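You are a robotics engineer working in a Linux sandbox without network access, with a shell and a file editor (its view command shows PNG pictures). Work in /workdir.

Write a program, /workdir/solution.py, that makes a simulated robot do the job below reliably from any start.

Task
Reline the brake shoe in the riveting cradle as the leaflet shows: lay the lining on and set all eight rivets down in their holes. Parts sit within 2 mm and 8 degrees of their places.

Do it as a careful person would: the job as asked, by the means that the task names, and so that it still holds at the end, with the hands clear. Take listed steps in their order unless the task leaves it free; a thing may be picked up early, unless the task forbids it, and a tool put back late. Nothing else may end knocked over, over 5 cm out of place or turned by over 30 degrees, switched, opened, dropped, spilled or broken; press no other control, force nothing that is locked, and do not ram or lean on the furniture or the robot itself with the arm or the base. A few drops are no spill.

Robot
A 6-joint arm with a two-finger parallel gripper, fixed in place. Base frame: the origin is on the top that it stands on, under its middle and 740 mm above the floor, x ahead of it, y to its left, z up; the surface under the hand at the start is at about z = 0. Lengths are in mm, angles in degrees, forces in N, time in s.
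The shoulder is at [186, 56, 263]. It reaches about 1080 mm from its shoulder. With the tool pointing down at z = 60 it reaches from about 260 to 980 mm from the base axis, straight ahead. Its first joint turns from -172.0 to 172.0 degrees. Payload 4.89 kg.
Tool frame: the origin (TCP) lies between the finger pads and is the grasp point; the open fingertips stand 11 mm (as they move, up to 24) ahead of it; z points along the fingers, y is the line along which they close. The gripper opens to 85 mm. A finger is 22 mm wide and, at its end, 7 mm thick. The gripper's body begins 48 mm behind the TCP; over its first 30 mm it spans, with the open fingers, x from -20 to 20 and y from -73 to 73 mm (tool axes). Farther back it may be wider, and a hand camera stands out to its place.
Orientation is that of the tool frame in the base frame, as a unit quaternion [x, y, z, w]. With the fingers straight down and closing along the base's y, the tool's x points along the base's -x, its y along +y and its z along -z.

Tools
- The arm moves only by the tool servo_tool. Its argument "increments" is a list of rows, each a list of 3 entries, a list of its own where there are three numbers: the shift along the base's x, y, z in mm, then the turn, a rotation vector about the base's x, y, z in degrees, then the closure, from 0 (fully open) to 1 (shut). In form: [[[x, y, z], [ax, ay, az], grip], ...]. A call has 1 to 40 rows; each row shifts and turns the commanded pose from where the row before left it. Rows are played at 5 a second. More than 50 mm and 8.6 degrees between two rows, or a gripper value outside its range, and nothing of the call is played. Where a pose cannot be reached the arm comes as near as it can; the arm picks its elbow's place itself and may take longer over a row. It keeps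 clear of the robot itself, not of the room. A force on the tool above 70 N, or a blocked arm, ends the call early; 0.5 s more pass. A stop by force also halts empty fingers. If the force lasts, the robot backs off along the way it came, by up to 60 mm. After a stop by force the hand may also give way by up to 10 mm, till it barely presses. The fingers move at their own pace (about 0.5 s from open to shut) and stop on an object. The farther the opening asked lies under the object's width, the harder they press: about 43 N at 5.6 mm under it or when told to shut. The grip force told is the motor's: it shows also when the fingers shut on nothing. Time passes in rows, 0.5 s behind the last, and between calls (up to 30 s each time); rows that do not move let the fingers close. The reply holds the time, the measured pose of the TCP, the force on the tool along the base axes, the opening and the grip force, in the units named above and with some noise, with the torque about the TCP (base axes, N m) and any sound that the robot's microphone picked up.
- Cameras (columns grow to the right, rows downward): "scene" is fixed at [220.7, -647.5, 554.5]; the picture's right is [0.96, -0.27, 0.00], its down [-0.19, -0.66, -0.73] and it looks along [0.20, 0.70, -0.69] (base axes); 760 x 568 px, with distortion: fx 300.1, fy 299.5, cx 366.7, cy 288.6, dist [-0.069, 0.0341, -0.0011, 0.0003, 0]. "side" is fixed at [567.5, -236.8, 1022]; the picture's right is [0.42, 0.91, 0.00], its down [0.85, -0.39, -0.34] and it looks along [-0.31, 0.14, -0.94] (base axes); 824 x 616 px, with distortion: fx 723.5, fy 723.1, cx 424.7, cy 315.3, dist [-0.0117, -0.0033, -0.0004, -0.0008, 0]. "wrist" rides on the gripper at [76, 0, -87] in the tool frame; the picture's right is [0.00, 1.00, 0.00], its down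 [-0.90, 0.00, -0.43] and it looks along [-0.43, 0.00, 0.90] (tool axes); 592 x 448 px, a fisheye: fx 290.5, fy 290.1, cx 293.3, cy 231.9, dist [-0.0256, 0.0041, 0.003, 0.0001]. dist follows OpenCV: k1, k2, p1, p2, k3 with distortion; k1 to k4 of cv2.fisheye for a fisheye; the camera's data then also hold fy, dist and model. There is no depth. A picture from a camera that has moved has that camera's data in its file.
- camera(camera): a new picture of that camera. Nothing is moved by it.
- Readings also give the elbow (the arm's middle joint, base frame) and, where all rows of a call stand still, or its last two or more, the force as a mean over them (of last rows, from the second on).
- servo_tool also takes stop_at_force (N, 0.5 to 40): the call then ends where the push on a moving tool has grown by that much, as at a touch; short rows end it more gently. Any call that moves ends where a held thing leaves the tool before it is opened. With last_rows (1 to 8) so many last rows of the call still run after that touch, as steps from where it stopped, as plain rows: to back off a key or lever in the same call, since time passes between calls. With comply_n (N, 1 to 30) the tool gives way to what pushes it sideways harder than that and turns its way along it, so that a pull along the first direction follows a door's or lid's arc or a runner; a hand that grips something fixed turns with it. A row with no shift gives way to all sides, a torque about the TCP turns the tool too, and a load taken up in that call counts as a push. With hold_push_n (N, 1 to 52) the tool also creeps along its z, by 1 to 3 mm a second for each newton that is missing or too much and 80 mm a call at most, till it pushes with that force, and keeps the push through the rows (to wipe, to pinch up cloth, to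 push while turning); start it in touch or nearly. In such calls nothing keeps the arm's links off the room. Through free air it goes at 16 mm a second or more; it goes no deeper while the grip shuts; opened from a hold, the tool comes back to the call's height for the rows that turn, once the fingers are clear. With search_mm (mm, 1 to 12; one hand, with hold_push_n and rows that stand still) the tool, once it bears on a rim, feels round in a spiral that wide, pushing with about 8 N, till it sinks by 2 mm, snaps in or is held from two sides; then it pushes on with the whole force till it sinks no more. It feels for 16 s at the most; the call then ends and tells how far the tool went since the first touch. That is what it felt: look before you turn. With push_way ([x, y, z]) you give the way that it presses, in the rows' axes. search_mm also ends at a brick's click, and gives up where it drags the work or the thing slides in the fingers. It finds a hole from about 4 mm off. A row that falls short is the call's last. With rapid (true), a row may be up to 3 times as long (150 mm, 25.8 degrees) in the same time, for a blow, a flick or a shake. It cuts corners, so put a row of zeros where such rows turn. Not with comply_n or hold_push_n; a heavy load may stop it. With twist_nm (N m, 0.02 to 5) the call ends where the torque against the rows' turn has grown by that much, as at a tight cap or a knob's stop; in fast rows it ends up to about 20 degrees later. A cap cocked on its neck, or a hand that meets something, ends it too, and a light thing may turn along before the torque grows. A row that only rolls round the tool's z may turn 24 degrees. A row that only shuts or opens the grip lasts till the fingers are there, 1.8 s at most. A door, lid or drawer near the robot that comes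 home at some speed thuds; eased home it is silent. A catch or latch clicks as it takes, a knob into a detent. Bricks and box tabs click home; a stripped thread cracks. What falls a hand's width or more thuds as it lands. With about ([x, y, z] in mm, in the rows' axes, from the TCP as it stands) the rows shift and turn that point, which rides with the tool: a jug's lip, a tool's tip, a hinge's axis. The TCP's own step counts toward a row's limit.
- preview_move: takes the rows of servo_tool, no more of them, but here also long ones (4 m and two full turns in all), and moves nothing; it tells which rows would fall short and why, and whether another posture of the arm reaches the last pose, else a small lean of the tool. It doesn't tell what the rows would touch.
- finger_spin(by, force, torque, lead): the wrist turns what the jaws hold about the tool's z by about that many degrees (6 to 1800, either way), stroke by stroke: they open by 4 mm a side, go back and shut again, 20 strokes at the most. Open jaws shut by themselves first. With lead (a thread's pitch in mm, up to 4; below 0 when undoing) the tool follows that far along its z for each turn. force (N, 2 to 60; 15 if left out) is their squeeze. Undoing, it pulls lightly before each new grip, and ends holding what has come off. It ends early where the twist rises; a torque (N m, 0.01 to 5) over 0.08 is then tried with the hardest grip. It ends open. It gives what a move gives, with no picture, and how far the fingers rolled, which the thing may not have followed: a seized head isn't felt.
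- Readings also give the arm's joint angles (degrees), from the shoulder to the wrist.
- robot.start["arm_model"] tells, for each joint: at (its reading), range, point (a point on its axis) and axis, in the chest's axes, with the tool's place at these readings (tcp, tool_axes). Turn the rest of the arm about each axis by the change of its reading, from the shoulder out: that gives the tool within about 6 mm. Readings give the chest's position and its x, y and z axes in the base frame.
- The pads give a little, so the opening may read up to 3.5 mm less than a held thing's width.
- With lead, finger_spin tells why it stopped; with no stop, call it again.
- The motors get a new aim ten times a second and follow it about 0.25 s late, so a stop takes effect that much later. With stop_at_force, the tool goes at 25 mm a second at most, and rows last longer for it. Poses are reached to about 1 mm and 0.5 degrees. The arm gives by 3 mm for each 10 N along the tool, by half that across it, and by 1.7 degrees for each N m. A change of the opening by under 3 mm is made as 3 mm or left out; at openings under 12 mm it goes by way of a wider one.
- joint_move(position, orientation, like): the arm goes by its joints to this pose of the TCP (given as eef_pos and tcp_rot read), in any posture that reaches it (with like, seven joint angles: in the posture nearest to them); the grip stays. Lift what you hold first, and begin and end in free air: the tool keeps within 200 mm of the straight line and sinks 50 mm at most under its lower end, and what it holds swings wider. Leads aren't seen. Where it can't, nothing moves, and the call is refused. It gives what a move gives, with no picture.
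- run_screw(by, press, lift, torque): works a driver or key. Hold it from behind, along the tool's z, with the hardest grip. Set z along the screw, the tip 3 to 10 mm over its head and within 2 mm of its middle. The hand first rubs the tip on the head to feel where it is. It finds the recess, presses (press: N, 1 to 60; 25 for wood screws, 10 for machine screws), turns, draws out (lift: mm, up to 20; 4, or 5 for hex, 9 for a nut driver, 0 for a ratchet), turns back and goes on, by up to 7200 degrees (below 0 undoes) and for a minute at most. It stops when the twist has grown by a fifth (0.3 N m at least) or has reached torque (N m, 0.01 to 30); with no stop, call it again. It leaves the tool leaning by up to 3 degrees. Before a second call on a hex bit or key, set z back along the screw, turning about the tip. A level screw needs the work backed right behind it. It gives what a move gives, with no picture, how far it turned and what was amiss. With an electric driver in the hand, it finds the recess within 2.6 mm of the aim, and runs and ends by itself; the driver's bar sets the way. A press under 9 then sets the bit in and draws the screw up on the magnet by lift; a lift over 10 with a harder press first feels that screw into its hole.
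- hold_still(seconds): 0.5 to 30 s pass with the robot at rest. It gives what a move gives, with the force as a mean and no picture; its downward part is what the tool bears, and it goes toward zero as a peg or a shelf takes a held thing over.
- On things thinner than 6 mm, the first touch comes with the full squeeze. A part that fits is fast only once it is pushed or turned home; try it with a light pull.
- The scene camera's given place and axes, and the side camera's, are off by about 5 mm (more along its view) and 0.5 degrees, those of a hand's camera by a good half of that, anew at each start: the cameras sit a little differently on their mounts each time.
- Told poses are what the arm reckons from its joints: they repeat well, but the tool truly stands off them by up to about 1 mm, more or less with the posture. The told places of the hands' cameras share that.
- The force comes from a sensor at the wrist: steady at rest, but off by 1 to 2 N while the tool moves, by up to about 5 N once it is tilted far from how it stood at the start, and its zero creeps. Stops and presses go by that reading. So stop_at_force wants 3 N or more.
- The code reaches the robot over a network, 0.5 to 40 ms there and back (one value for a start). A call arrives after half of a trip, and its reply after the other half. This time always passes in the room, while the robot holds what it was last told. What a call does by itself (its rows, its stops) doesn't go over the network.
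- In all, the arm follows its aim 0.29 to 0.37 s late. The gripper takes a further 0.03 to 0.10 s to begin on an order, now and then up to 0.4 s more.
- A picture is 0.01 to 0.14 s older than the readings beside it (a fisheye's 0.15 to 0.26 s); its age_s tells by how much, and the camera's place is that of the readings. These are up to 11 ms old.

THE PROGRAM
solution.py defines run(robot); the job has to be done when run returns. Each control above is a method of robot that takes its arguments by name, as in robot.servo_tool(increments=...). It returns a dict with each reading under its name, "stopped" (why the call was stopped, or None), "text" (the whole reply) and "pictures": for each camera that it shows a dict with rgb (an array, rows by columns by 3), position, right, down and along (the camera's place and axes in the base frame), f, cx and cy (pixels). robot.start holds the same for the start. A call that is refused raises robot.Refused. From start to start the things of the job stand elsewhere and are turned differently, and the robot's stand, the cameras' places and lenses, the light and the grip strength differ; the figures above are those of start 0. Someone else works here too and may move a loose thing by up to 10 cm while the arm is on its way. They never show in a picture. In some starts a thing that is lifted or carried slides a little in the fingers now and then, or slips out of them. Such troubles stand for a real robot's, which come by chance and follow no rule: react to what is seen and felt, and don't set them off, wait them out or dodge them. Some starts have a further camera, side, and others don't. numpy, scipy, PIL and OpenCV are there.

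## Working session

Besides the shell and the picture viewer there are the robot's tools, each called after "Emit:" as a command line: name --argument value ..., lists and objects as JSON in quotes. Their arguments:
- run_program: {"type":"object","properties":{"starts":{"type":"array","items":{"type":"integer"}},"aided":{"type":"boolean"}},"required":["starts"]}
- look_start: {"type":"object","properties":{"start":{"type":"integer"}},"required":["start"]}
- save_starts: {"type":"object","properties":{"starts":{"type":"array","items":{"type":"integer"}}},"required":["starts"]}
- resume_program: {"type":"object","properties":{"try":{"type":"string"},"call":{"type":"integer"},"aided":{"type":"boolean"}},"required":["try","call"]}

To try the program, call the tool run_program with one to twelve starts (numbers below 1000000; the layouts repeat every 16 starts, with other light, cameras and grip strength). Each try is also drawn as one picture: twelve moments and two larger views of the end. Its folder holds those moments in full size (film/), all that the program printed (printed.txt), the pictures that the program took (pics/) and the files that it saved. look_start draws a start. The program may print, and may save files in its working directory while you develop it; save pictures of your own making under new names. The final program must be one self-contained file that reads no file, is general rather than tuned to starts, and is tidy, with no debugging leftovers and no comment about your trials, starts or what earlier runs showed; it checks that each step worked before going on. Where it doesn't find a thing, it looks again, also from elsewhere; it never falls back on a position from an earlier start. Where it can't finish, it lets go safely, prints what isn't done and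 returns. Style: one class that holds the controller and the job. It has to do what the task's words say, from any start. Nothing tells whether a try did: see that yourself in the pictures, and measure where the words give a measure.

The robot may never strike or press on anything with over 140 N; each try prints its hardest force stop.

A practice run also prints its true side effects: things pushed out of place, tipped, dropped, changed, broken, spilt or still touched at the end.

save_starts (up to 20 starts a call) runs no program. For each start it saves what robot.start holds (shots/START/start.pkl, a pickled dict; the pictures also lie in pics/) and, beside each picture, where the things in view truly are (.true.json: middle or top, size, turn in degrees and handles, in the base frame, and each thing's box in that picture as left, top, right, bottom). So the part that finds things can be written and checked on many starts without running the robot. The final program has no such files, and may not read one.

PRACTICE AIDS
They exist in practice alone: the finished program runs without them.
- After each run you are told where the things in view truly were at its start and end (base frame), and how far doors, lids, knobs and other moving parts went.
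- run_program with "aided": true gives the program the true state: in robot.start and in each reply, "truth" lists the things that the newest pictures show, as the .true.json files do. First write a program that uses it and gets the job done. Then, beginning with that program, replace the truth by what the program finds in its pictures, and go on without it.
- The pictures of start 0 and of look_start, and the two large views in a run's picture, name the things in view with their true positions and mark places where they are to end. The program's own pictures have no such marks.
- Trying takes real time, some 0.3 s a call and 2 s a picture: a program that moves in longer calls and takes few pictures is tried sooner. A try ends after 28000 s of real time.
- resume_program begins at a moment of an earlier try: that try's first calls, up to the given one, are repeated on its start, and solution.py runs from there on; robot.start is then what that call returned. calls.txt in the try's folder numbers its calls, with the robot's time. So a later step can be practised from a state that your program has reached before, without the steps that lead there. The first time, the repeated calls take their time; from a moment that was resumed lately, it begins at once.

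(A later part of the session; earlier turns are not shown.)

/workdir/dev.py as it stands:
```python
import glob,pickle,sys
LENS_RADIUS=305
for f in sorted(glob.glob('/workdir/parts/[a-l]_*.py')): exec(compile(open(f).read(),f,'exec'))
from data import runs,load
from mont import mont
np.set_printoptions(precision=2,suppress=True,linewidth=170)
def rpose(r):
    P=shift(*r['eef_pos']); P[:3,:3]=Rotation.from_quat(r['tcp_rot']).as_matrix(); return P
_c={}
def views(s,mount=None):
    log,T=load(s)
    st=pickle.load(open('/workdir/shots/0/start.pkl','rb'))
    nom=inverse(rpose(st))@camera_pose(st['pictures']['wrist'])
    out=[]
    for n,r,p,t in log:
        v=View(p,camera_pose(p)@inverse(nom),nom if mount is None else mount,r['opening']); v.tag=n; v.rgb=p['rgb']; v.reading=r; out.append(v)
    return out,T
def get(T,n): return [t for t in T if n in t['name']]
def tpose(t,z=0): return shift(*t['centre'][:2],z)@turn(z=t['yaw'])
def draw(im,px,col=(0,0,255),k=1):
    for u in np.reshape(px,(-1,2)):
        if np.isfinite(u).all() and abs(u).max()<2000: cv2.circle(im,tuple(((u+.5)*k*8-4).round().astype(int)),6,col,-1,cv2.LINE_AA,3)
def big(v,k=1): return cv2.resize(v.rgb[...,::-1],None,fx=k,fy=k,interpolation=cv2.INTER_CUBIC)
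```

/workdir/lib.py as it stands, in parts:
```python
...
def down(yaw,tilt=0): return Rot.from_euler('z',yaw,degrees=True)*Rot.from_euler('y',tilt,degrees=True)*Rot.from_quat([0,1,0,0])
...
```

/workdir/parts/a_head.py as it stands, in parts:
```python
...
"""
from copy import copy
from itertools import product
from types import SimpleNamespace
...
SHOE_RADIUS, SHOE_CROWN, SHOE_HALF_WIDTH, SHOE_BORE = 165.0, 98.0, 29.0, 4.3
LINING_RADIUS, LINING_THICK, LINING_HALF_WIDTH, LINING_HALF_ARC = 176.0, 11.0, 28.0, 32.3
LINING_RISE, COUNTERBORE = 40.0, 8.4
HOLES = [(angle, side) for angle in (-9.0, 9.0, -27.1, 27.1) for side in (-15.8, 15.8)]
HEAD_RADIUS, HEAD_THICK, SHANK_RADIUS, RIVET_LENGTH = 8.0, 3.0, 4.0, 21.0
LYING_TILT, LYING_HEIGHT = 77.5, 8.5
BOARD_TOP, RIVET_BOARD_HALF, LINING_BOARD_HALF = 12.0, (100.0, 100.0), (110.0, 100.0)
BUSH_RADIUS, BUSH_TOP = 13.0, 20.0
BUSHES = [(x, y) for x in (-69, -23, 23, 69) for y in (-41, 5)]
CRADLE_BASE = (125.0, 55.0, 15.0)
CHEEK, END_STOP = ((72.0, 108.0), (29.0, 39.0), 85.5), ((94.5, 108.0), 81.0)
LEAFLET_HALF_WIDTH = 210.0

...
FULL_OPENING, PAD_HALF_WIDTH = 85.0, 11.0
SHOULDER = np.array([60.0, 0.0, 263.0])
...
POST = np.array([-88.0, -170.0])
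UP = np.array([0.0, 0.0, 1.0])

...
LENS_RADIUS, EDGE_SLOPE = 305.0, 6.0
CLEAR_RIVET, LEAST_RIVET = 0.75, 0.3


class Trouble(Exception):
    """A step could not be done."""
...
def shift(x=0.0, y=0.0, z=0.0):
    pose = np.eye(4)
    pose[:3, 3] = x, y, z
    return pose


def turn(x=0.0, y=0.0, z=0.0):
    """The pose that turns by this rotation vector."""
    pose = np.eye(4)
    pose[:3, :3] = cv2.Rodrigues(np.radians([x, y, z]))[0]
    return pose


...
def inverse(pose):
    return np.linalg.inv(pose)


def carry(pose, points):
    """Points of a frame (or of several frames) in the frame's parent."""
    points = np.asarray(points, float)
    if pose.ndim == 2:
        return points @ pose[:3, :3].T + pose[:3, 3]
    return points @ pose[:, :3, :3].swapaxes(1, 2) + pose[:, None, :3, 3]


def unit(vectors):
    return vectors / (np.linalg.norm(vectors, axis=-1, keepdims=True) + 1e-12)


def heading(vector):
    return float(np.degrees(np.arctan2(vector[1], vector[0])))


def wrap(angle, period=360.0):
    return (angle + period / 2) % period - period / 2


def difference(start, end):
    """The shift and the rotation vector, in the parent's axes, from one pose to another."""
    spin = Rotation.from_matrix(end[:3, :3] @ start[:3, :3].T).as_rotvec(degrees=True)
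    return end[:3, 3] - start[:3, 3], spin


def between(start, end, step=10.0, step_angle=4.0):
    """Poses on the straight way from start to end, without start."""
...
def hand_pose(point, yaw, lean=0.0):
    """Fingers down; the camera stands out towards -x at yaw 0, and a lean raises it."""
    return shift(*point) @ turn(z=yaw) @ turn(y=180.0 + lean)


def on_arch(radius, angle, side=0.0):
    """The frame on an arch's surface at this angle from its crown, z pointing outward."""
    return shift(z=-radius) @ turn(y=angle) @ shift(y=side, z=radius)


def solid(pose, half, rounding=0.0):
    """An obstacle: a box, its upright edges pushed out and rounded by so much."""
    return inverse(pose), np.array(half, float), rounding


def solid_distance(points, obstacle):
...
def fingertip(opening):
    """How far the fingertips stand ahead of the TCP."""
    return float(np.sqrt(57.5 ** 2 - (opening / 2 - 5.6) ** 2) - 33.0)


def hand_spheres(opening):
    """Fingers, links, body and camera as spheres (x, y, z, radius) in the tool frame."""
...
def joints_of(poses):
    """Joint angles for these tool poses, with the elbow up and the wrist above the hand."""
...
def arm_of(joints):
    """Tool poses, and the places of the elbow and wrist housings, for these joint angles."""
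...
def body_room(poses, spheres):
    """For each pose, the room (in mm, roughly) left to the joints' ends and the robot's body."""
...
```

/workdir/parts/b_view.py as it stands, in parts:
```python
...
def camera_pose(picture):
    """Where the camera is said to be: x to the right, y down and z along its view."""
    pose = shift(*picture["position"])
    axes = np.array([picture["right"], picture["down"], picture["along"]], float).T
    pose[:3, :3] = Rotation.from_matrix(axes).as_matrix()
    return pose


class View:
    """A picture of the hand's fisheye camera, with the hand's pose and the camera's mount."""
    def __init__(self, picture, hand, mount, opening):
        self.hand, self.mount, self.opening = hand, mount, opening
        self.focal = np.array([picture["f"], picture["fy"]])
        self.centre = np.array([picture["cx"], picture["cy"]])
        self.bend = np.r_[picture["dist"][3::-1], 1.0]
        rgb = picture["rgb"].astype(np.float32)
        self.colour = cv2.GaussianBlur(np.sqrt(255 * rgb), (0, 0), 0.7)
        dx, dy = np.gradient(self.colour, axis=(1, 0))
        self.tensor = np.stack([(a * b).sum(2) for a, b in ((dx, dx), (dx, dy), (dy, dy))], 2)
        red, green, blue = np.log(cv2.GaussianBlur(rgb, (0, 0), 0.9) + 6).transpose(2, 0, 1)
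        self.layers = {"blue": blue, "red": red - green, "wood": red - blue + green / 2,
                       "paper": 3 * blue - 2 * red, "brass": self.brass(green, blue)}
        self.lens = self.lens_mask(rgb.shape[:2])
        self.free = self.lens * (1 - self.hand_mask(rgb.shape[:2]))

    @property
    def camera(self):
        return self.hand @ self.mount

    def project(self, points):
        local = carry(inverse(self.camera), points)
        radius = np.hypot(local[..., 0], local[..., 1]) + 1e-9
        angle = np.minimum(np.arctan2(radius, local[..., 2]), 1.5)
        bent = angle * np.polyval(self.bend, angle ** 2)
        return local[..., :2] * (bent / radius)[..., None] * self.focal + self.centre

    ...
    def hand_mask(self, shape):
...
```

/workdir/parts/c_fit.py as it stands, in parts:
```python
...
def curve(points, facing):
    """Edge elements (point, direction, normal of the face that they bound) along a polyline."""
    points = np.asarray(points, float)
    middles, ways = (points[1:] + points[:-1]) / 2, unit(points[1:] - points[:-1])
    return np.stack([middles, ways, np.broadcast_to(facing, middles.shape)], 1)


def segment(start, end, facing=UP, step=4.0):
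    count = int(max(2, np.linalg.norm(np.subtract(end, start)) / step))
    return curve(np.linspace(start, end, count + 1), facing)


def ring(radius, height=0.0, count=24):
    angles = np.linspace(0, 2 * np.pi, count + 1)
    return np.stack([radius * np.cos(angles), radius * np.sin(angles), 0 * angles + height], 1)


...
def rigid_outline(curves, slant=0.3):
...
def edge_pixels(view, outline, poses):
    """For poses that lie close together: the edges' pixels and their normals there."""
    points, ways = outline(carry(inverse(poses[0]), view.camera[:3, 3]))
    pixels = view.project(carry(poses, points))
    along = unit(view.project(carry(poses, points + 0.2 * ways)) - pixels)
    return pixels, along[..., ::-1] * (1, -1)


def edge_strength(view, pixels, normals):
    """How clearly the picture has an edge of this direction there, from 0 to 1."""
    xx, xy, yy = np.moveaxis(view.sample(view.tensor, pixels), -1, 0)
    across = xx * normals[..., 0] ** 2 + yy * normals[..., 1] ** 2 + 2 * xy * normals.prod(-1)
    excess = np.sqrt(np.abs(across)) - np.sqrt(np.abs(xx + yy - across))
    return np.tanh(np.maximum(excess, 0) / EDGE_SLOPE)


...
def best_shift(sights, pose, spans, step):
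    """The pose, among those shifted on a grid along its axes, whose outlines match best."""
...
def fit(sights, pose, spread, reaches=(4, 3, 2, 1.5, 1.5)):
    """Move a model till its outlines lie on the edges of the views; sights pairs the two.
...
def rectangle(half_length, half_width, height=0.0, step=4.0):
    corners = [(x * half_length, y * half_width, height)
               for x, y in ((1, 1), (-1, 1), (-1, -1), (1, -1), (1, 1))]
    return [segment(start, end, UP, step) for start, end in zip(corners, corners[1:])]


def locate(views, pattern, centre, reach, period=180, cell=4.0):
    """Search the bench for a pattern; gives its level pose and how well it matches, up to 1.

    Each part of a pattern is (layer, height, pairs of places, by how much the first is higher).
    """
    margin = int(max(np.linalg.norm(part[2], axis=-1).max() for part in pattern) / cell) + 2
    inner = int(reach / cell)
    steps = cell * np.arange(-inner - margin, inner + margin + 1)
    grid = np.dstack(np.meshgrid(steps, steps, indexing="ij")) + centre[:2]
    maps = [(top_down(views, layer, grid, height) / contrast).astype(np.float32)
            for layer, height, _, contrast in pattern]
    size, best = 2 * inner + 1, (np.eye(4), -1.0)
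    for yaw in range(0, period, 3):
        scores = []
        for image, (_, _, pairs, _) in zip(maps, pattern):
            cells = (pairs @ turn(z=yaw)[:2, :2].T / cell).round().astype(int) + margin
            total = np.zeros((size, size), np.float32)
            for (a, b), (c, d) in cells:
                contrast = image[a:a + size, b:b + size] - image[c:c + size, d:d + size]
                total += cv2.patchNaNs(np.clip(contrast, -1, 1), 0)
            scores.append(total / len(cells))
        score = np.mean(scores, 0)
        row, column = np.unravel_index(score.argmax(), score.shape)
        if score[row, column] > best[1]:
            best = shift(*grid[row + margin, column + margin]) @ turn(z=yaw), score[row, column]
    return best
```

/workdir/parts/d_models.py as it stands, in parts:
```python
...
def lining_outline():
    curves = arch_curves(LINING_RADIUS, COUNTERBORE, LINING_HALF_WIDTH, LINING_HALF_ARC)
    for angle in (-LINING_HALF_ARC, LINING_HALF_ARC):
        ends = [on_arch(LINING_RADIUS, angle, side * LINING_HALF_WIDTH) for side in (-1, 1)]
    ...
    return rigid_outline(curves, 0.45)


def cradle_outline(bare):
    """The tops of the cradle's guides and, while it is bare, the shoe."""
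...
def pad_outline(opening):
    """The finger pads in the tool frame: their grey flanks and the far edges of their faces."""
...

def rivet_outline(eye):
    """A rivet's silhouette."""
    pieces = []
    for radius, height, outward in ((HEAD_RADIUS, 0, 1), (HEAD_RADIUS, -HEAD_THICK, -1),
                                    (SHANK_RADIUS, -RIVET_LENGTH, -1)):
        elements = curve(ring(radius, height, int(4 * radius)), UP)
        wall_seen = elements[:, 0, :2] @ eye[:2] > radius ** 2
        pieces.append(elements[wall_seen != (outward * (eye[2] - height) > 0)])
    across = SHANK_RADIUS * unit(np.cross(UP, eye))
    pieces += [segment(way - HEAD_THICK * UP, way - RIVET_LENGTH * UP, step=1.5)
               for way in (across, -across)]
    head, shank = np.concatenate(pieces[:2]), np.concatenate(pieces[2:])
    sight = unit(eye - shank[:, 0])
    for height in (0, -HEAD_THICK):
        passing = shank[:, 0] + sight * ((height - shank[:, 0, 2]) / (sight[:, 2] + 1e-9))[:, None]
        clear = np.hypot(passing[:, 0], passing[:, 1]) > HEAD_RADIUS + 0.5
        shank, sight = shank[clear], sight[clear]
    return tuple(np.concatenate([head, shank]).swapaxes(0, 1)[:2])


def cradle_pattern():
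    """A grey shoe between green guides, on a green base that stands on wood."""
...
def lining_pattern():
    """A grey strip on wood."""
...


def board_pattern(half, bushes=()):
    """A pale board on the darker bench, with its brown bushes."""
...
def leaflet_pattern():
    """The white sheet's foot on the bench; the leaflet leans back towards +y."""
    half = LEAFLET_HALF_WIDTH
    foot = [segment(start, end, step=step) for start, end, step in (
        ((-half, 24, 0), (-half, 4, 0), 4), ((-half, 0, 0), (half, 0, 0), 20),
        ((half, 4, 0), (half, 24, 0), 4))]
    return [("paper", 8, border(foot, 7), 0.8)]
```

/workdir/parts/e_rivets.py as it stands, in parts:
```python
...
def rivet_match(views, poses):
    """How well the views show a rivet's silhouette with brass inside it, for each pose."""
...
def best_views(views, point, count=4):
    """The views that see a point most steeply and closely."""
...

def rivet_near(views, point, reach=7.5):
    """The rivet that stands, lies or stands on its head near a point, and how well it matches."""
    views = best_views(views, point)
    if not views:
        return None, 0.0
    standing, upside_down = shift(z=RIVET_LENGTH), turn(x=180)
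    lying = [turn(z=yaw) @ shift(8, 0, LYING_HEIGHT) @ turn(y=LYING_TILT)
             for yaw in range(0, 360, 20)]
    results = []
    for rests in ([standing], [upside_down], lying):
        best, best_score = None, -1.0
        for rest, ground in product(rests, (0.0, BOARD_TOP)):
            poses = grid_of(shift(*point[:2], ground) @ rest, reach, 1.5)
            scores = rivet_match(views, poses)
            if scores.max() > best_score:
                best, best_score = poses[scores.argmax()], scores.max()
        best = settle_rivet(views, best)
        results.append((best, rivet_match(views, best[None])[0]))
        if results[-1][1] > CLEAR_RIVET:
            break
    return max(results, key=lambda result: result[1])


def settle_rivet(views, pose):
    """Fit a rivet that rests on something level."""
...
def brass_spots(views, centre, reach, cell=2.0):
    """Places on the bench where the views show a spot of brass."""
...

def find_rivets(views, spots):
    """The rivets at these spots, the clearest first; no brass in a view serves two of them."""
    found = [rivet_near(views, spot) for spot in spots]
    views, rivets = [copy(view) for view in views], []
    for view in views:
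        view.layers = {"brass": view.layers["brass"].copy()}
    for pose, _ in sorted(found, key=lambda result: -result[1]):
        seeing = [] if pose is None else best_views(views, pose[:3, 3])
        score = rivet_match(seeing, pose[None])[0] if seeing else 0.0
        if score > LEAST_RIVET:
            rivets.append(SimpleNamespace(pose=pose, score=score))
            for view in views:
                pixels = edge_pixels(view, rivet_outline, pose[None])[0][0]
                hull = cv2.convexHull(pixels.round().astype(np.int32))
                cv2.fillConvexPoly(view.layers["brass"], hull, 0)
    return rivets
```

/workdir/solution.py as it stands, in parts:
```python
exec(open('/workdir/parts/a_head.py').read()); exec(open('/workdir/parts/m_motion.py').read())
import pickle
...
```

View /workdir/v/a.png

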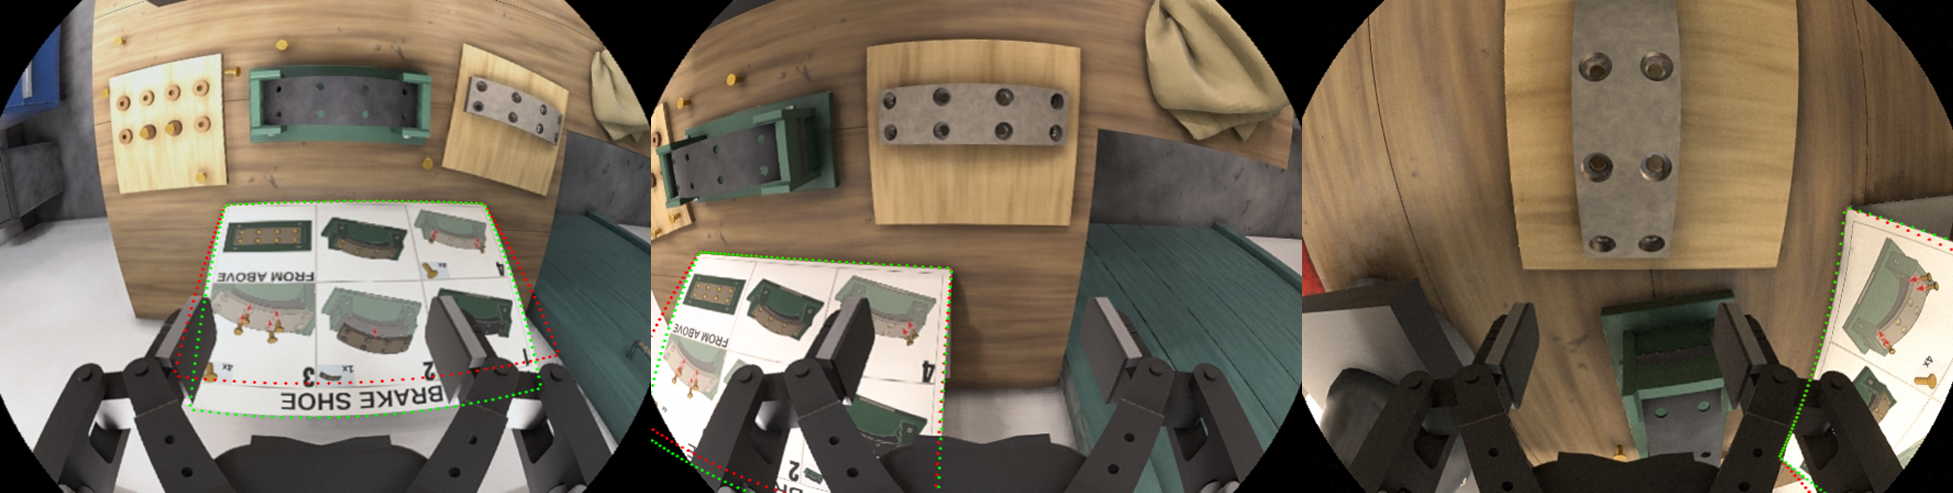

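```bash
cd /workdir && python3 - <<'EOF'
s=open('/workdir/parts/d_models.py').read()
a=s.index("def rivet_outline"); b=s.index("    sight = unit(eye - shank")
s=s[:a]+'''def rivet_outline(eye):
    """A rivet's silhouette; its rounded edges make it look a little slimmer than it is."""
    pieces = []
    for radius, height, outward in ((7.7, -0.5, 1), (7.6, -2.2, -1), (3.7, -20.2, -1)):
        elements = curve(ring(radius, height, int(4 * radius)), UP)
        wall_seen = elements[:, 0, :2] @ eye[:2] > radius ** 2
        pieces.append(elements[wall_seen != (outward * (eye[2] - height) > 0)])
    across = 3.7 * unit(np.cross(UP, eye))
    pieces += [segment(way - 3 * UP, way - 20 * UP, step=1.5) for way in (across, -across)]
    head, shank = np.concatenate(pieces[:2]), np.concatenate(pieces[2:])
'''+s[b:]
s=s.replace("> HEAD_RADIUS + 0.5","> HEAD_RADIUS")
s=s.replace("half = LEAFLET_HALF_WIDTH","half = LEAFLET_HALF[0]")
s+='''

def arch_solids(crown, radius):
    """An arch as a row of boxes, one of them flat on each pair of holes."""
    return [solid(crown @ on_arch(radius, angle) @ shift(z=-20), (15, SHOE_HALF_WIDTH, 20))
            for angle in np.linspace(HOLES[4][0], HOLES[6][0], 7)]


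def upright_solid(pose, x_range, y_range, top, rounding=0.0):
    """A box that stands on the bench, placed in the level frame of a pose."""
    low, high = np.array([x_range, y_range, (0, top)], float).T
    floor = shift(*pose[:2, 3]) @ turn(z=heading(pose[:3, 0]))
    return solid(floor @ shift(*(low + high) / 2), np.abs(high - low) / 2, rounding)


def cradle_solids(cradle):
    length, width, top = CRADLE_BASE
    solids = [upright_solid(cradle, (-length, length), (-width, width), top),
              upright_solid(cradle, (-95, 95), (-SHOE_HALF_WIDTH, SHOE_HALF_WIDTH), 65)]
    for end in (-1, 1):
        solids.append(upright_solid(cradle, np.multiply(end, END_STOP[0]), (-30, 30), END_STOP[1]))
        solids += [upright_solid(cradle, np.multiply(end, CHEEK[0]), np.multiply(side, CHEEK[1]),
                                 CHEEK[2]) for side in (-1, 1)]
    return solids + arch_solids(cradle, SHOE_RADIUS)


def board_solids(board, half, bushes=()):
    return ([upright_solid(board, (-half[0], half[0]), (-half[1], half[1]), BOARD_TOP)]
            + [upright_solid(board, (x, x), (y, y), BUSH_TOP, BUSH_RADIUS) for x, y in bushes])


def leaflet_solids(leaflet):
    """The leaning sheet, and the unseen room behind it."""
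    width, length = LEAFLET_HALF
    return [solid(leaflet @ turn(x=-LEAFLET_LEAN) @ shift(y=60, z=length), (width, 60, length)),
            upright_solid(leaflet, (-900, 900), (220, 600), 1500)]


def rivet_solids(pose):
    return [solid(pose @ shift(z=-HEAD_THICK / 2), (0, 0, HEAD_THICK / 2), HEAD_RADIUS),
            solid(pose @ shift(z=-RIVET_LENGTH / 2), (0, 0, RIVET_LENGTH / 2), SHANK_RADIUS)]
'''
open('/workdir/parts/d_models.py','w').write(s)
s=open('/workdir/parts/a_head.py').read()
s=s.replace("LEAFLET_HALF_WIDTH = 210.0","LEAFLET_HALF, LEAFLET_LEAN = (210.0, 153.0), 30.0")
s=s.replace("LYING_TILT, LYING_HEIGHT = 77.5, 8.5","LYING_TILT, LYING_HEIGHT, SEAT_DEPTH = 77.5, 8.4, 4.4")
open('/workdir/parts/a_head.py','w').write(s)

s=open('/workdir/parts/e_rivets.py').read()
s=s.replace('''def rivet_near(views, point, reach=7.5):
    """The rivet that stands, lies or stands on its head near a point, and how well it matches."""''','''def rivet_near(views, point, grounds, reach=7.5):
    """The rivet that rests near a point at one of these heights, and how well it matches."""''')
s=s.replace("product(rests, (0.0, BOARD_TOP))","product(rests, grounds)")
s=s.replace("def find_rivets(views, spots):","def find_rivets(views, spots, grounds_at):").replace("[rivet_near(views, spot) for","[rivet_near(views, spot, grounds_at(spot)) for")
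s=s.replace("rivets.append(SimpleNamespace(pose=pose, score=score))","rivets.append(SimpleNamespace(pose=pose, score=score, views=seeing, misses=0))")
s+='''

def held_rivet(view, expected):
    """The pose in the tool frame of a rivet between the pads, and how well it matches."""
    centre = expected @ shift(z=-HEAD_THICK / 2)
    best, best_score = None, -1.0
    for tilt in (0, -12, 12, -25, 25):
        rest = centre @ turn(y=tilt) @ shift(z=HEAD_THICK / 2)
        moves = [(x, 0, z) for x in sorted(range(-10, 11), key=abs) for z in (0, -2, 2, -4, 4)]
        poses = view.hand @ np.array([shift(*move) @ rest for move in moves])
        scores = rivet_match([view], poses) - 0.01 * np.linalg.norm(moves, axis=1) - abs(tilt) / 300
        if scores.max() > best_score:
            best, best_score = poses[scores.argmax()], scores.max()
    best = fit([(view, rivet_outline)], best, (1.5, 0.3, 0.7, 2, 4, 0), (3, 2, 1.5, 1.5))[0]
    return inverse(view.hand) @ best, rivet_match([view], best[None])[0]


def rivet_in_hole(views, hole):
    """How far a rivet's head stands above its seat in a hole, and how well it matches."""
    heights = np.arange(-2.0, 18.0, 0.5)
    poses = np.array([hole @ shift(z=height - SEAT_DEPTH) for height in heights])
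    top = ring(7.5, -0.4, 30)
    outline, scores = rigid_outline([curve(top, UP)], 0), 0.0
    for view in views:
        pixels, normals = edge_pixels(view, outline, poses)
        brass = view.sample(view.layers["brass"], view.project(carry(poses, 0.6 * top)))
        scores += edge_strength(view, pixels, normals).mean(1) * np.sqrt(brass.mean(1))
    return heights[scores.argmax()], scores.max() / len(views)
'''
open('/workdir/parts/e_rivets.py','w').write(s)
EOF
cat > parts/f_grips.py <<'EOF'


# ---------------------------------------------------------------- ways to hold the parts

def rivet_hold(tilt):
    """A rivet in the tool frame, held by its head and tilted so much about the closing line.

    The head sits near the pads' leading corner, so that most of the shank sticks out.
    """
    cos, sin = np.cos(np.radians(tilt)), np.sin(np.radians(tilt))
    from_tip = 5.0 - abs(cos * sin)
    from_edge = min(PAD_HALF_WIDTH, (6.3 - from_tip * cos) / (abs(sin) + 1e-6))
    across = -np.sign(sin) * (PAD_HALF_WIDTH - from_edge)
    return (shift(across, 0, fingertip(2 * HEAD_RADIUS) - from_tip) @ turn(y=180.0 - tilt)
            @ shift(z=HEAD_THICK / 2))


def lining_hold(tilt):
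    """The lining in the tool frame, held across its crown with the fingertips clear of the shoe."""
    reach = LINING_THICK - 2 - PAD_HALF_WIDTH * abs(np.sin(np.radians(tilt)))
    return shift(z=fingertip(2 * LINING_HALF_WIDTH)) @ turn(y=180.0 - tilt) @ shift(z=reach)


def lean_of(poses):
    """How far the tool is from pointing straight down."""
    return np.degrees(np.arccos(np.clip(-poses[..., 2, 2], -1, 1)))
EOF
cat > parts/m_motion.py <<'EOF'


# ---------------------------------------------------------------- the job

class Reliner:
    """The controller, what it knows of the bench, and the job."""

    def __init__(self, robot):
        self.robot = robot
        self.reading = robot.start
        self.aim = self.pose()
        self.opening = FULL_OPENING
        self.load = np.zeros((0, 4))
        self.told_mount = inverse(self.aim) @ camera_pose(robot.start["pictures"]["wrist"])
        self.mount = self.told_mount
        self.cradle = self.lining = self.leaflet = None
        self.boards = []
        self.rivets = []
        self.lining_laid = False
        self.seated = [False] * len(HOLES)

    # ------------------------------------------------------------ moving

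    def pose(self):
        pose = shift(*self.reading["eef_pos"])
        pose[:3, :3] = Rotation.from_quat(self.reading["tcp_rot"]).as_matrix()
        return pose

    def rows(self, poses):
        grip = float(np.clip(1 - self.opening / FULL_OPENING, 0, 1))
        steps = map(difference, [self.aim, *poses[:-1]], poses)
        return [[move.tolist(), spin.tolist(), grip] for move, spin in steps]

    def play(self, poses, rest=1, **options):
        """Run through the poses, a row each. Tell whether a touch ended a guarded move."""
        poses = list(poses) + [poses[-1]] * rest
        for first in range(0, len(poses), 40):
            part = poses[first:first + 40]
            self.reading = self.robot.servo_tool(increments=self.rows(part), **options)
            self.aim = part[-1]
            move, spin = difference(self.aim, self.pose())
            short = np.linalg.norm(move) > 6 or np.linalg.norm(spin) > 3
            if self.reading["stopped"] or short:
                self.aim = self.pose()
                if self.reading["stopped"] and options:
                    return True
                raise Trouble(self.reading["stopped"] or "the arm fell short of its aim")
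        return False

    def line(self, goal, step=15.0, rest=1, **options):
        return self.play(between(self.aim, goal, step, 6.0), rest, **options)

    def grip(self, opening):
        self.opening = opening
        self.play([self.aim], rest=3)
        return self.reading["opening"]

    def solids(self):
        """Everything known to stand on the bench."""
        solids = [part for rivet in self.rivets for part in rivet_solids(rivet.pose)]
        solids += [part for board in self.boards for part in board_solids(*board)]
        if self.cradle is not None:
            solids += cradle_solids(self.cradle)
        if self.lining is not None:
            solids += arch_solids(self.lining, LINING_RADIUS)
        if self.leaflet is not None:
            return solids + leaflet_solids(self.leaflet)
        return solids + [upright_solid(np.eye(4), (-900, 900), (-900, 900), UNKNOWN_HEIGHT)]

    def room(self, poses, spheres):
        """For each pose, the least distance of the spheres and the wrist from the bench's things."""
        flat = poses.reshape(-1, 4, 4)
        points = np.concatenate([carry(flat, spheres[:, :3]), arm_of(joints_of(flat))[2]], 1)
        distance = points[..., 2].copy()
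        for obstacle in self.solids():
            np.minimum(distance, solid_distance(points, obstacle), out=distance)
        return (distance - np.r_[spheres[:, 3], [60.0] * 3]).min(1).reshape(poses.shape[:-2])

    def bulk(self):
        """The hand and what it holds, as spheres."""
        openings = {self.reading["opening"], max(self.opening, 2 * HEAD_RADIUS)}
        return np.vstack([self.load, *map(hand_spheres, openings)])

    def effort(self, ways):
        """A cost for each run of poses: far from here, leaning or cramped costs more."""
        flat = ways.reshape(-1, 4, 4)
        body = body_room(flat, hand_spheres(30)).reshape(ways.shape[:2]).min(1)
        travel = np.abs(joints_of(ways[:, 0]) - joints_of(self.aim[None])).max(1)
        cost = travel / 30 + lean_of(ways[:, 0]) / 5 + np.maximum(15 - body, 0) / 4
        return np.where(body > -8, cost + 3 * np.maximum(-body, 0), np.inf)

    def in_reach(self, poses):
        """Ask the robot whether it can run through these poses."""
        try:
            reply = self.robot.preview_move(increments=self.rows(poses))
        except self.robot.Refused:
            return False
        return "fall short" not in reply["text"]

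    def route(self, goal):
        """A way to the goal that keeps clear of the bench's things and the robot, or None."""
        ends, spheres = np.array([self.aim, goal]), self.bulk()
        least_room = min(15.0, self.room(ends, spheres).min() - 2)
        least_body = min(0.0, body_room(ends, spheres).min() - 1)
        choices = [[]]
        for height, reach in ((110, 330), (170, 320), (210, 330), (260, 330), (200, 380),
                              (330, 350), (380, 420)):
            out, back = perch(self.aim, height, reach), perch(goal, height, reach)
            choices += [[back], [out], [out, back]]
        for vias in choices:
            poses = sweep([self.aim, *vias, goal])
            fine = sweep([self.aim, *vias, goal], 3)
            if (body_room(fine, spheres).min() >= least_body
                    and self.room(fine, spheres).min() >= least_room):
                return poses
        return None

    def travel(self, ways, costs):
        """Go to the start of the cheapest run of poses that the arm can do; give its number."""
        for index in np.argsort(costs)[:12]:
            poses = self.route(ways[index][0]) if np.isfinite(costs[index]) else None
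            if poses is not None:
                few = poses[::-(len(poses) // 30 + 1)][::-1]
                if self.in_reach([*few, *ways[index][1:]]):
                    self.play(poses, rest=2)
                    return index
        raise Trouble("the arm finds no free way")
EOF
cat >> parts/a_head.py <<'EOF'


def sweep(stops, fineness=1):
    """Poses along the joints' straight way through the stops, none too far for a row."""
    joints = joints_of(np.array(stops))
    poses = []
    for start, end in zip(joints[:-1], joints[1:]):
        sample = arm_of(np.linspace(start, end, 11))[0]
        steps = map(difference, sample[:-1], sample[1:])
        need = max(max(np.linalg.norm(move) / 38, np.linalg.norm(spin) / 7.5)
                   for move, spin in steps)
        poses += list(arm_of(np.linspace(start, end, int(10 * need * fineness) + 2)[1:])[0])
    return np.array(poses)


def perch(pose, height, reach):
    """An upright pose aloft, near the given one and with the hand's joint turned alike."""
    way = unit(pose[:2, 3] - SHOULDER[:2])
    joints = joints_of(np.array([hand_pose((*(SHOULDER[:2] + reach * way), height), 0.0), pose]))
    joints[0, 5] = joints[1, 5]
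    return arm_of(joints[:1])[0][0]
EOF
sed -i 's/^UP = np.array(\[0.0, 0.0, 1.0\])/UNKNOWN_HEIGHT = 280.0\nUP = np.array([0.0, 0.0, 1.0])/' parts/a_head.py
cat > parts/n_look.py <<'EOF'

    # ------------------------------------------------------------ looking

    def look(self):
        picture = self.robot.camera(camera="wrist")["pictures"]["wrist"]
        hand = camera_pose(picture) @ inverse(self.told_mount)
        return View(picture, hand, self.mount, self.reading["opening"])

    def look_at(self, target, eyes, yaw=None):
        """A view of the target from one of these places, the earlier ones preferred."""
        outward = unit((target - SHOULDER) * (1, 1, 0))
        places = [(rank + out / 15 + up / 15, eye + out * outward + up * UP)
                  for rank, eye in enumerate(eyes) for out, up in ((0, 0), (40, 0), (80, 30))]
        turns = [hand_pose((0, 0, 0), spin + (yaw or 0), lean)
                 for spin in range(0, 360, 20) for lean in (0, 12, 24, -12, -24)]
        poses, costs = [], []
        for (cost, eye), pose in product(places, turns):
            sight = unit(target - eye) @ pose[:3, :3]
            aside = np.degrees(np.arccos(np.clip(sight @ BEST_SIGHT, -1, 1)))
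            if aside < 22:
                poses.append(shift(*eye - pose[:3, :3] @ self.mount[:3, 3]) @ pose)
                askew = 0 if yaw is None else abs(wrap(heading(-pose[:3, 0]) - yaw)) / 5
                costs.append(cost + aside / 8 + askew)
        poses = np.array(poses)
        costs = np.where(self.room(poses, self.bulk()) > 15, costs, np.inf)
        self.travel(poses[:, None], costs + self.effort(poses[:, None]))
        return self.look()

    def look_down(self, places, height, openings=()):
        """Views from above these places of the cradle's frame; those out of reach are left out."""
        views, yaw = [], heading(self.cradle[:3, 1])
        for index, (along, across) in enumerate(places):
            eye = carry(self.cradle, (along, across, height - SHOE_CROWN))
            target = carry(self.cradle, (along, across + height / 8, -SHOE_CROWN))
            if openings:
                self.opening = openings[index]
            with suppress(Trouble):
                views.append(self.look_at(target, [eye], yaw))
        return views

    def look_around(self, point, distance, count=2):
        """Views of a point from well-separated directions."""
        views = []
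        for _ in range(count):
            ways = [(turn(z=spin) @ turn(y=slant))[:3, 2]
                    for slant in (20, 35) for spin in range(0, 360, 60)] + [UP]
            ways = [way for way in ways if all(
                way @ unit(view.camera[:3, 3] - point) < 0.88 for view in views)]
            ways.sort(key=lambda way: -way @ unit(carry(self.aim, self.mount[:3, 3]) - point))
            with suppress(Trouble):
                views.append(self.look_at(point, [point + distance * way for way in ways]))
        return views

    def calibrate(self, views):
        """Find how the camera sits on the hand from where the views show the finger pads."""
        sights = []
        for view in map(copy, views):
            view.hand, view.free = np.eye(4), view.lens
            sights.append((view, pad_outline(view.opening)))
        error = best_shift(sights[-3:], np.eye(4), (9, 9, 9), 1.0)
        error, support = fit(sights, error, (3, 3, 3, 0.2, 0.2, 0.2))
        note("pads", support, error[:3, 3])
        if support < 0.4:
            raise Trouble("the finger pads are not made out")
        self.mount = inverse(error) @ self.mount
        for view in views:
            view.remount(self.mount)

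    def find_cradle(self):
        """Look from high up, from one side after another, till the cradle shows."""
        views = []
        for bearing in (0, 35, -35, 70, -70):
            pose = turn(z=bearing) @ hand_pose((400, 0, 380), 0)
            with suppress(Trouble):
                self.travel([[pose]], [0.0])
                views.append(self.look())
                cradle, match = locate(views, cradle_pattern(), np.array([250.0, 0.0]), 520)
                note("cradle", match)
                if match > 0.7:
                    if cradle[:2, 1] @ (cradle[:2, 3] - SHOULDER[:2]) < 0:
                        cradle = cradle @ turn(z=180)
                    self.cradle = cradle @ shift(z=SHOE_CROWN)
                    return views
        raise Trouble("the cradle is not found")

    def map_bench(self, views):
        """Place the cradle, the leaflet and the boards."""
        outline = cradle_outline(not self.lining_laid)
        sights = [(view, outline) for view in best_views(views, self.cradle[:3, 3], 3)]
        self.cradle = fit(sights, best_shift(sights, self.cradle, (10, 10, 0), 1.0),
                          (3, 3, 1, 0, 0, 3))[0]
        centre = self.cradle[:3, 3]
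        leaflet, match = locate(views, leaflet_pattern(), centre, 350, 360)
        note("leaflet", match)
        if match < 0.6:
            raise Trouble("the leaflet is not found")
        self.leaflet, self.boards = leaflet, []
        for half, bushes in ((RIVET_BOARD_HALF, BUSHES), (LINING_BOARD_HALF, ())):
            board, match = locate(views, board_pattern(half, bushes), centre, 420,
                                  360 if bushes else 180, [known[0] for known in self.boards])
            outline = rigid_outline(rectangle(*half, BOARD_TOP))
            board, support = fit([(view, outline) for view in best_views(views, board[:3, 3], 3)],
                                 board, (4, 4, 0, 0, 0, 3), (6, 4, 3, 2))
            note("board", match, support, board[:2, 3])
            if match > 0.6:
                self.boards.append((board, half, bushes))

    def grounds_at(self, point):
        """The heights of what a rivet can rest on near this place."""
        tops = [(board, half, BOARD_TOP) for board, half, _ in self.boards]
        tops.append((self.cradle, CRADLE_BASE[:2], CRADLE_BASE[2]))
        for pose, half, top in tops:
            beyond = (np.abs(carry(inverse(pose), point)[:2]) - half).max()
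            if beyond < 10:
                return [top] if beyond < -10 else [0.0, top]
        return [0.0]

    def note_rivets(self, views, centre, reach):
        """Replace what is known of the loose rivets in a square by what the views show there."""
        def inside(point):
            return np.abs(point[:2] - centre[:2]).max() < reach and best_views(views, point)

        def on_bench(point):
            along, across, _ = carry(inverse(self.leaflet), point)
            in_cradle = np.abs(carry(inverse(self.cradle), point)[:2]) < (108, 33)
            return across < (-3 if abs(along) < LEAFLET_HALF[0] else 190) and not in_cradle.all()
        spots = list(filter(on_bench, brass_spots(views, centre, reach)))
        found = find_rivets(views, spots, self.grounds_at)
        for old, new in product(self.rivets, found):
            if np.linalg.norm(old.pose[:3, 3] - new.pose[:3, 3]) < 5:
                new.misses = old.misses
        self.rivets = [rivet for rivet in self.rivets if not inside(rivet.pose[:3, 3])] + found
        note("rivets", [(round(r.score, 2), r.pose[:3, 3].round().tolist(), round(r.pose[2, 2], 1))
                        for r in found])

    def survey_rivets(self):
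        """Search the bench for loose rivets; each further search looks from other places."""
        self.opening = FULL_OPENING
        self.surveys += 1
        near, far = ((-85, 10), (20, -110), (-130, 60))[self.surveys % 3 - 1]
        alongs = np.array([-290, -150, -30, 90, 200, 300, 400]) - 35 * ((self.surveys - 1) % 3)
        views = self.look_down(list(zip(alongs, cycle((near, far)))), 290)
        if len(views) < 3:
            raise Trouble("the bench cannot be looked over")
        self.map_bench(views)
        self.rivets = []
        self.note_rivets(views, self.cradle[:3, 3], 540)
EOF
cat > parts/o_job.py <<'EOF'

    # ------------------------------------------------------------ the lining

    def fit_lining(self, views, guess, spans=(10, 8, 12)):
        sights = [(view, lining_outline()) for view in views]
        lining = fit(sights, best_shift(sights, guess, spans, 2.0), (3, 3, 3, 2, 3, 3))
        note("lining", lining[1], lining[0][:3, 3])
        return lining

    def find_lining(self, views):
        """Find the lining in these views or, failing that, in new ones from above."""
        for places in ((), ((-270, 0), (0, -40), (270, 0)), ((-400, -90), (-150, 40), (150, -90))):
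            views = self.look_down(places, 330) if places else views
            if not views:
                continue
            guess, match = locate(views, lining_pattern(), self.cradle[:3, 3], 480)
            guess = guess @ shift(z=LINING_RISE + BOARD_TOP / 2)
            note("lining pattern", match)
            lining, support = self.fit_lining(best_views(views, guess[:3, 3], 2) or views, guess)
            if support > 0.45:
                self.lining = lining
                return
        raise Trouble("the lining is not found")

    def lining_ways(self, place, held, rise):
        """For each end leading: the hand's poses above and at a place of the held lining."""
        poses = [place @ turn(z=spin) @ inverse(held) for spin in (0, 180)]
        return np.array([[shift(z=rise) @ pose, pose] for pose in poses])

    def pick_lining(self):
        """Take the lining by its crown, after a last look from above it. Give how it is held."""
        self.opening = LINING_OPENING
        bed = self.cradle @ shift(z=LINING_THICK)
        holds, ways, costs = [], [], []
        for held in map(lining_hold, (0, 8, -8)):
            picks = self.lining_ways(self.lining, held, 75)
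            holds += [held, held]
            ways += list(picks)
            costs += list(self.effort(picks) + self.effort(self.lining_ways(bed, held, 35)).min())
        choice = self.travel(ways, costs)
        held, view = holds[choice], self.look()
        lining, support = self.fit_lining([view], ways[choice][1] @ held, (6, 6, 6))
        if support < 0.5:
            self.lining = None
            raise Trouble("the lining is no longer where it was")
        self.lining, grasp = lining, lining @ inverse(held)
        self.line(shift(z=30) @ grasp)
        if self.line(grasp, 5, stop_at_force=10):
            raise Trouble("the fingers met something on the way to the lining")
        if abs(self.grip(0.0) - 2 * LINING_HALF_WIDTH) > 5:
            raise Trouble("the lining is not between the fingers")
        self.lining = None
        self.load = np.array([[*carry(held @ on_arch(LINING_RADIUS, angle, side), (0, 0, -6)), 10]
                              for angle in range(-30, 31, 6) for side in (-20, 20)])
        self.line(shift(z=35) @ self.aim, 10)
        return held

    def lay_lining(self, held):
        """Lower the lining between the cradle's guides till the shoe bears it."""
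        bed = self.cradle @ shift(z=LINING_THICK)
        ways = self.lining_ways(bed, held, 35)
        choice = self.travel(ways, self.effort(ways))
        view = self.look()
        lining, support = self.fit_lining([view], view.hand @ held, (14, 0, 8))
        if support < 0.4:
            raise Trouble("the lining is not seen in the hand")
        held = inverse(view.hand) @ lining
        goal = self.lining_ways(bed, held, 0)[choice][1]
        self.line(shift(z=22) @ goal)
        self.line(shift(z=-4) @ goal, 3, stop_at_force=12)
        note("laid at", self.pose()[:3, 3] - goal[:3, 3], self.reading["force"])
        self.lining = self.pose() @ held
        self.let_go(LINING_OPENING, UP)

    def check_lining(self):
        """Tell whether the lining lies on the shoe, measured against the cradle's guides."""
        crown = self.cradle[:3, 3]
        views = [self.look_at(crown, [carry(self.cradle, (along, 20, 190))]) for along in (-50, 50)]
        self.cradle = fit([(view, cradle_outline(False)) for view in views], self.cradle,
                          (1, 1, 0.5, 0, 0, 0.5))[0]
        bed = self.cradle @ shift(z=LINING_THICK)
        lining, support = self.fit_lining(views, bed)
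        move, spin = difference(bed, lining)
        note("lining off", move, spin)
        self.lining = lining if support > 0.45 else None
        return support > 0.45 and np.linalg.norm(move) < 1.8 and np.linalg.norm(spin) < 1.5

    # ------------------------------------------------------------ the rivets

    def hole(self, index):
        return self.lining @ on_arch(LINING_RADIUS, *HOLES[index])

    def setting_ways(self, index, held):
        """For each turn about a hole: the hand's poses before and in it, and their costs."""
        goals = np.array([self.hole(index) @ turn(z=spin) @ shift(z=RIVET_LENGTH - SET_DEPTH)
                          @ inverse(held) for spin in range(0, 360, 15)])
        axis = self.hole(index)[:3, 2]
        room = self.room(goals, hand_spheres(RELEASE_OPENING))
        spare = np.minimum(room - 1.0, 1.5)
        ways = np.array([[shift(*axis * (SET_DEPTH + 16)) @ goal, shift(*-axis * more) @ goal]
                         for goal, more in zip(goals, spare)])
        return ways, np.where(spare > -4, self.effort(ways) - 4 * spare, np.inf)

    def picking_ways(self, rivet, held):
        """For each turn about a rivet: the hand's poses before, at and after the grasp."""
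        axis = rivet.pose[:3, 2]
        level = turn(z=heading(axis)) @ turn(y=np.degrees(np.arccos(np.clip(axis[2], -1, 1))))
        grasps = np.array([shift(*rivet.pose[:3, 3]) @ level @ turn(z=spin) @ inverse(held)
                           for spin in range(0, 360, 10)])
        ways = np.array([[grasp @ shift(z=-55), grasp, shift(z=40) @ grasp] for grasp in grasps])
        passing = np.stack([grasps, grasps @ shift(z=-12), grasps @ shift(z=-30)], 1)
        room = self.room(passing, hand_spheres(PICK_OPENING)).min(1)
        costs = self.effort(ways) + np.maximum(7 - room, 0) ** 2 / 3
        return ways, np.where((room > 0.5) & (lean_of(grasps) < 42), costs, np.inf)

    def choose_rivet(self, index):
        """The clearest standing rivet first; one that lies is easier to set in an outer hole."""
        def trouble(rivet):
            lying = abs(rivet.pose[2, 2]) < 0.7
            return (rivet.misses + max(0.65 - rivet.score, 0) * 3 + (rivet.pose[2, 2] < -0.7)
                    + (lying if index < 4 else -0.2 * lying)
                    + np.linalg.norm(rivet.pose[:2, 3] - self.aim[:2, 3]) / 5000)
        return min(self.rivets, key=trouble)

    def pick_rivet(self, rivet, index):
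        """Take a rivet by its head so that it can be set in this hole. Give how it is held."""
        self.opening = PICK_OPENING
        self.rivets.remove(rivet)
        tilt = np.degrees(np.arccos(np.clip(rivet.pose[2, 2], -1, 1)))
        tilts = (0, 10, -10, 20, -20, 28, 35) if tilt < 40 else tilt + np.array([-4, 0, 6])
        holds, ways, costs = [], [], []
        for held in map(rivet_hold, tilts):
            picks, pick_costs = self.picking_ways(rivet, held)
            holds += [held] * len(picks)
            ways += list(picks)
            costs += list(pick_costs + self.setting_ways(index, held)[1].min())
        self.rivets.append(rivet)
        rivet.misses += 1
        choice = self.travel(ways, costs)
        held, view = holds[choice], self.look()
        expected = ways[choice][1] @ held
        pose = settle_rivet([view], expected)
        match, moved = rivet_match([view], pose[None])[0], difference(expected, pose)
        note("pick", expected[:3, 3], "match", match, *moved, "cost", costs[choice],
             "lean", lean_of(ways[choice][1]))
        if match < 0.45 or np.linalg.norm(moved[0]) > 4:
            views = [view] + self.look_around(expected[:3, 3], 190)
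            self.note_rivets(views, expected[:3, 3], 120)
            raise Trouble("a rivet is not as it was seen")
        grasp = pose @ inverse(held)
        self.line(grasp @ shift(z=-16))
        if self.line(grasp, 4, stop_at_force=8):
            raise Trouble("the fingers met something on the way to a rivet")
        self.rivets.remove(rivet)
        if abs(self.grip(0.0) - 2 * HEAD_RADIUS) > 3:
            raise Trouble("the rivet's head is not between the fingers")
        self.load = np.array([[*carry(held, (0, 0, -17)), 6]])
        self.line(shift(z=40) @ self.aim, 8)
        return held

    def set_rivet(self, index, held):
        """Put the held rivet's shank into a hole as far as the fingers allow, and let it drop home."""
        for _ in range(3):
            ways, costs = self.setting_ways(index, held)
            choice = self.travel(ways, costs)
            view = self.look()
            seen, match = held_rivet(view, held)
            lining, support = fit([(view, lining_outline())], self.lining, (1, 1, 1, 0.2, 0.2, 0.2))
            move, spin = difference(held, seen)
            note("held", match, move, spin, "lining", support, lining[:3, 3] - self.lining[:3, 3],
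                 "cost", costs[choice], "lean", lean_of(ways[choice][1]))
            if match < 0.3:
                raise Trouble("the rivet is not seen in the hand")
            target, held = ways[choice][1] @ held, seen
            if np.linalg.norm(move) < 2 and np.linalg.norm(spin) < 8:
                break
        if support > 0.4:
            target = lining @ inverse(self.lining) @ target
        goal, axis = target @ inverse(held), target[:3, 2]
        self.line(shift(*axis * (SET_DEPTH + 5)) @ goal)
        touched = self.line(goal, 3, stop_at_force=8)
        depth = -carry(inverse(self.hole(index)) @ self.pose() @ held, (0, 0, -RIVET_LENGTH))[2]
        note("set", index, touched, "depth", depth, self.reading["force"], self.reading["opening"])
        self.let_go(RELEASE_OPENING, axis)

    def check_rivet(self, index):
        """Tell whether a rivet's head is down on its seat in this hole."""
        hole = self.hole(index)
        eyes = [carry(hole @ turn(z=spin) @ turn(y=24), (0, 0, 175)) for spin in range(0, 360, 45)]
        eyes.sort(key=lambda eye: np.linalg.norm(eye - carry(self.aim, self.mount[:3, 3])))
        view = self.look_at(hole[:3, 3], eyes)
        lining = fit([(view, lining_outline())], self.lining, (1, 1, 1, 0.2, 0.2, 0.2))[0]
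        height, match = rivet_in_hole([view], lining @ on_arch(LINING_RADIUS, *HOLES[index]))
        note("seat", index, height, match)
        return match > 0.35 and height < 2

    # ------------------------------------------------------------ the whole job

    def let_go(self, opening, way):
        self.grip(opening)
        self.load = np.zeros((0, 4))
        self.line(shift(*way * 32) @ self.aim, 8)

    def run(self):
        self.line(shift(z=max(385 - self.aim[2, 3], 0)) @ self.aim, 40)
        views = self.find_cradle()
        views += self.look_down(((270, -20), (0, -20), (-250, -20)), 400, (60, 35, 20))
        self.calibrate(views)
        self.map_bench(views)
        self.find_lining(views)
        self.lay_lining(self.pick_lining())
        self.lining_laid = self.check_lining()
        self.survey_rivets()
        for index in range(8):
            for _ in range(3):
                try:
                    self.set_rivet(index, self.pick_rivet(self.choose_rivet(index), index))
                    self.seated[index] = self.check_rivet(index)
                    break
                except Trouble as trouble:
                    print("TROUBLE", trouble)
                    self.let_go(PICK_OPENING, UP)
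        self.travel([[perch(self.aim, 300, 350)]], [0.0])
        print("seated", self.seated)


def run(robot):
    Reliner(robot).run()
EOF
python3 - <<'EOF'
s=open('/workdir/parts/a_head.py').read()
s=s.replace("from copy import copy\nfrom itertools import product","from contextlib import suppress\nfrom copy import copy\nfrom itertools import cycle, product")
s=s.replace("CLEAR_RIVET, LEAST_RIVET = 0.75, 0.3\n","""CLEAR_RIVET, LEAST_RIVET = 0.75, 0.35
BEST_SIGHT = np.array([-0.2, 0.0, 0.98])

# The handling.
LINING_OPENING, PICK_OPENING, RELEASE_OPENING, SET_DEPTH = 74.0, 28.0, 22.0, 12.0
""")
open('/workdir/parts/a_head.py','w').write(s)
s=open('/workdir/parts/b_view.py').read()
s=s.replace("self.hand, self.mount, self.opening = hand, mount, opening","self.hand, self.mount, self.opening = hand, mount, opening")
s=s.replace('''        self.free = self.lens * (1 - self.hand_mask(rgb.shape[:2]))
''','''        self.remount(mount)

    def remount(self, mount):
        self.mount = mount
        self.free = self.lens * (1 - self.hand_mask(self.lens.shape))
''')
open('/workdir/parts/b_view.py','w').write(s)
s=open('/workdir/parts/c_fit.py').read()
s=s.replace("period=180, cell=4.0):","period=180, taken=(), cell=4.0):")
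s=s.replace('''    Each part of a pattern is (layer, height, pairs of places, by how much the first is higher).
''','''    Each part of a pattern is (layer, height, pairs of places, by how much the first is higher).
    Places near the taken poses are passed over.
''')
s=s.replace('''    for yaw in range(0, period, 3):
''','''    places = grid[margin:-margin, margin:-margin]
    vacant = np.prod([np.linalg.norm(places - pose[:2, 3], axis=2) > 150 for pose in taken], 0)
    for yaw in range(0, period, 3):
''').replace("score = np.mean(scores, 0)","score = np.mean(scores, 0) * vacant").replace("grid[row + margin, column + margin]","places[row, column]")
open('/workdir/parts/c_fit.py','w').write(s)
s=open('/workdir/parts/m_motion.py').read()
s=s.replace("        self.rivets = []\n","        self.rivets = []\n        self.surveys = 0\n")
open('/workdir/parts/m_motion.py','w').write(s)
EOF
cat > debug_tail.py <<'EOF'


import pickle as _pickle, time as _time, traceback as _tb
_LOG=open('notes.txt','w'); _VIEWS=[]; _ME=[]
def _f(x):
    if isinstance(x,np.ndarray): return '['+' '.join('%.1f'%v for v in x.ravel())+']'
    if isinstance(x,(float,np.floating)): return '%.2f'%x
    if isinstance(x,(list,tuple)): return '('+' '.join(_f(v) for v in x)+')'
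    return str(x)
def note(*a):
    print('%.0f #%d'%(_ME[0].reading['time_s'],len(_VIEWS)-1),*map(_f,a),file=_LOG,flush=True)
_look=Reliner.look
def _look2(self):
    pic=self.robot.camera(camera='wrist'); picture=pic['pictures']['wrist']
    hand=camera_pose(picture)@inverse(self.told_mount)
    _VIEWS.append((picture,hand,self.reading['opening'],self.reading['time_s'],pic.get('truth')))
    return View(picture,hand,self.mount,self.reading['opening'])
Reliner.look=_look2
_play=Reliner.play
def _play2(self,*a,**k):
    try: return _play(self,*a,**k)
    finally:
        if self.reading['stopped']: note('stopped:',self.reading['stopped'][:150],'| open',self.reading['opening'],'at',self.reading['eef_pos'])
Reliner.play=_play2
_tinit=Trouble.__init__
def _tinit2(self,*a): _tinit(self,*a); note('TROUBLE',*a)
Trouble.__init__=_tinit2
def run(robot):
    me=Reliner(robot); _ME.append(me)
    try: me.run()
    except Exception: note(_tb.format_exc()); print(_tb.format_exc()[-600:])
    finally:
        note('cpu',_time.process_time())
        _pickle.dump((_VIEWS,me.mount,me.cradle,me.lining,me.leaflet,me.boards),open('views.pkl','wb'))
EOF
cat > build.sh <<'EOF'
#!/bin/bash
cd /workdir; cat parts/[a-z]_*.py debug_tail.py > solution.py; python3 -m py_compile solution.py && wc -l solution.py
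EOF
chmod +x build.sh; ./build.sh; python3 - <<'EOF'
from dev import *
for t in (0,20,-20,77.5):
    H=rivet_hold(t); print(t,H[:3,3],H[:3,2],carry(H,(0,0,-21)))
print(lining_hold(0),lining_hold(8))
EOF
```

```text
1315 solution.py
0 [ 0.    0.   17.95] [ 0.  0. -1.] [-0.    0.   38.95]
20 [-4.92  0.   18.36] [ 0.34  0.   -0.94] [-12.1   0.   38.1]
-20 [ 4.92  0.   18.36] [-0.34  0.   -0.94] [12.1  0.  38.1]
77.5 [-4.14  0.   19.34] [ 0.98  0.   -0.22] [-24.65   0.    23.88]
[[-1.    0.    0.    0.  ]
 [ 0.    1.    0.    0.  ]
 [-0.    0.   -1.   10.96]
 [ 0.    0.    0.    1.  ]] [[-0.99  0.    0.14  1.04]
 [ 0.    1.    0.    0.  ]
 [-0.14  0.   -0.99 12.56]
 [ 0.    0.    0.    1.  ]]
```

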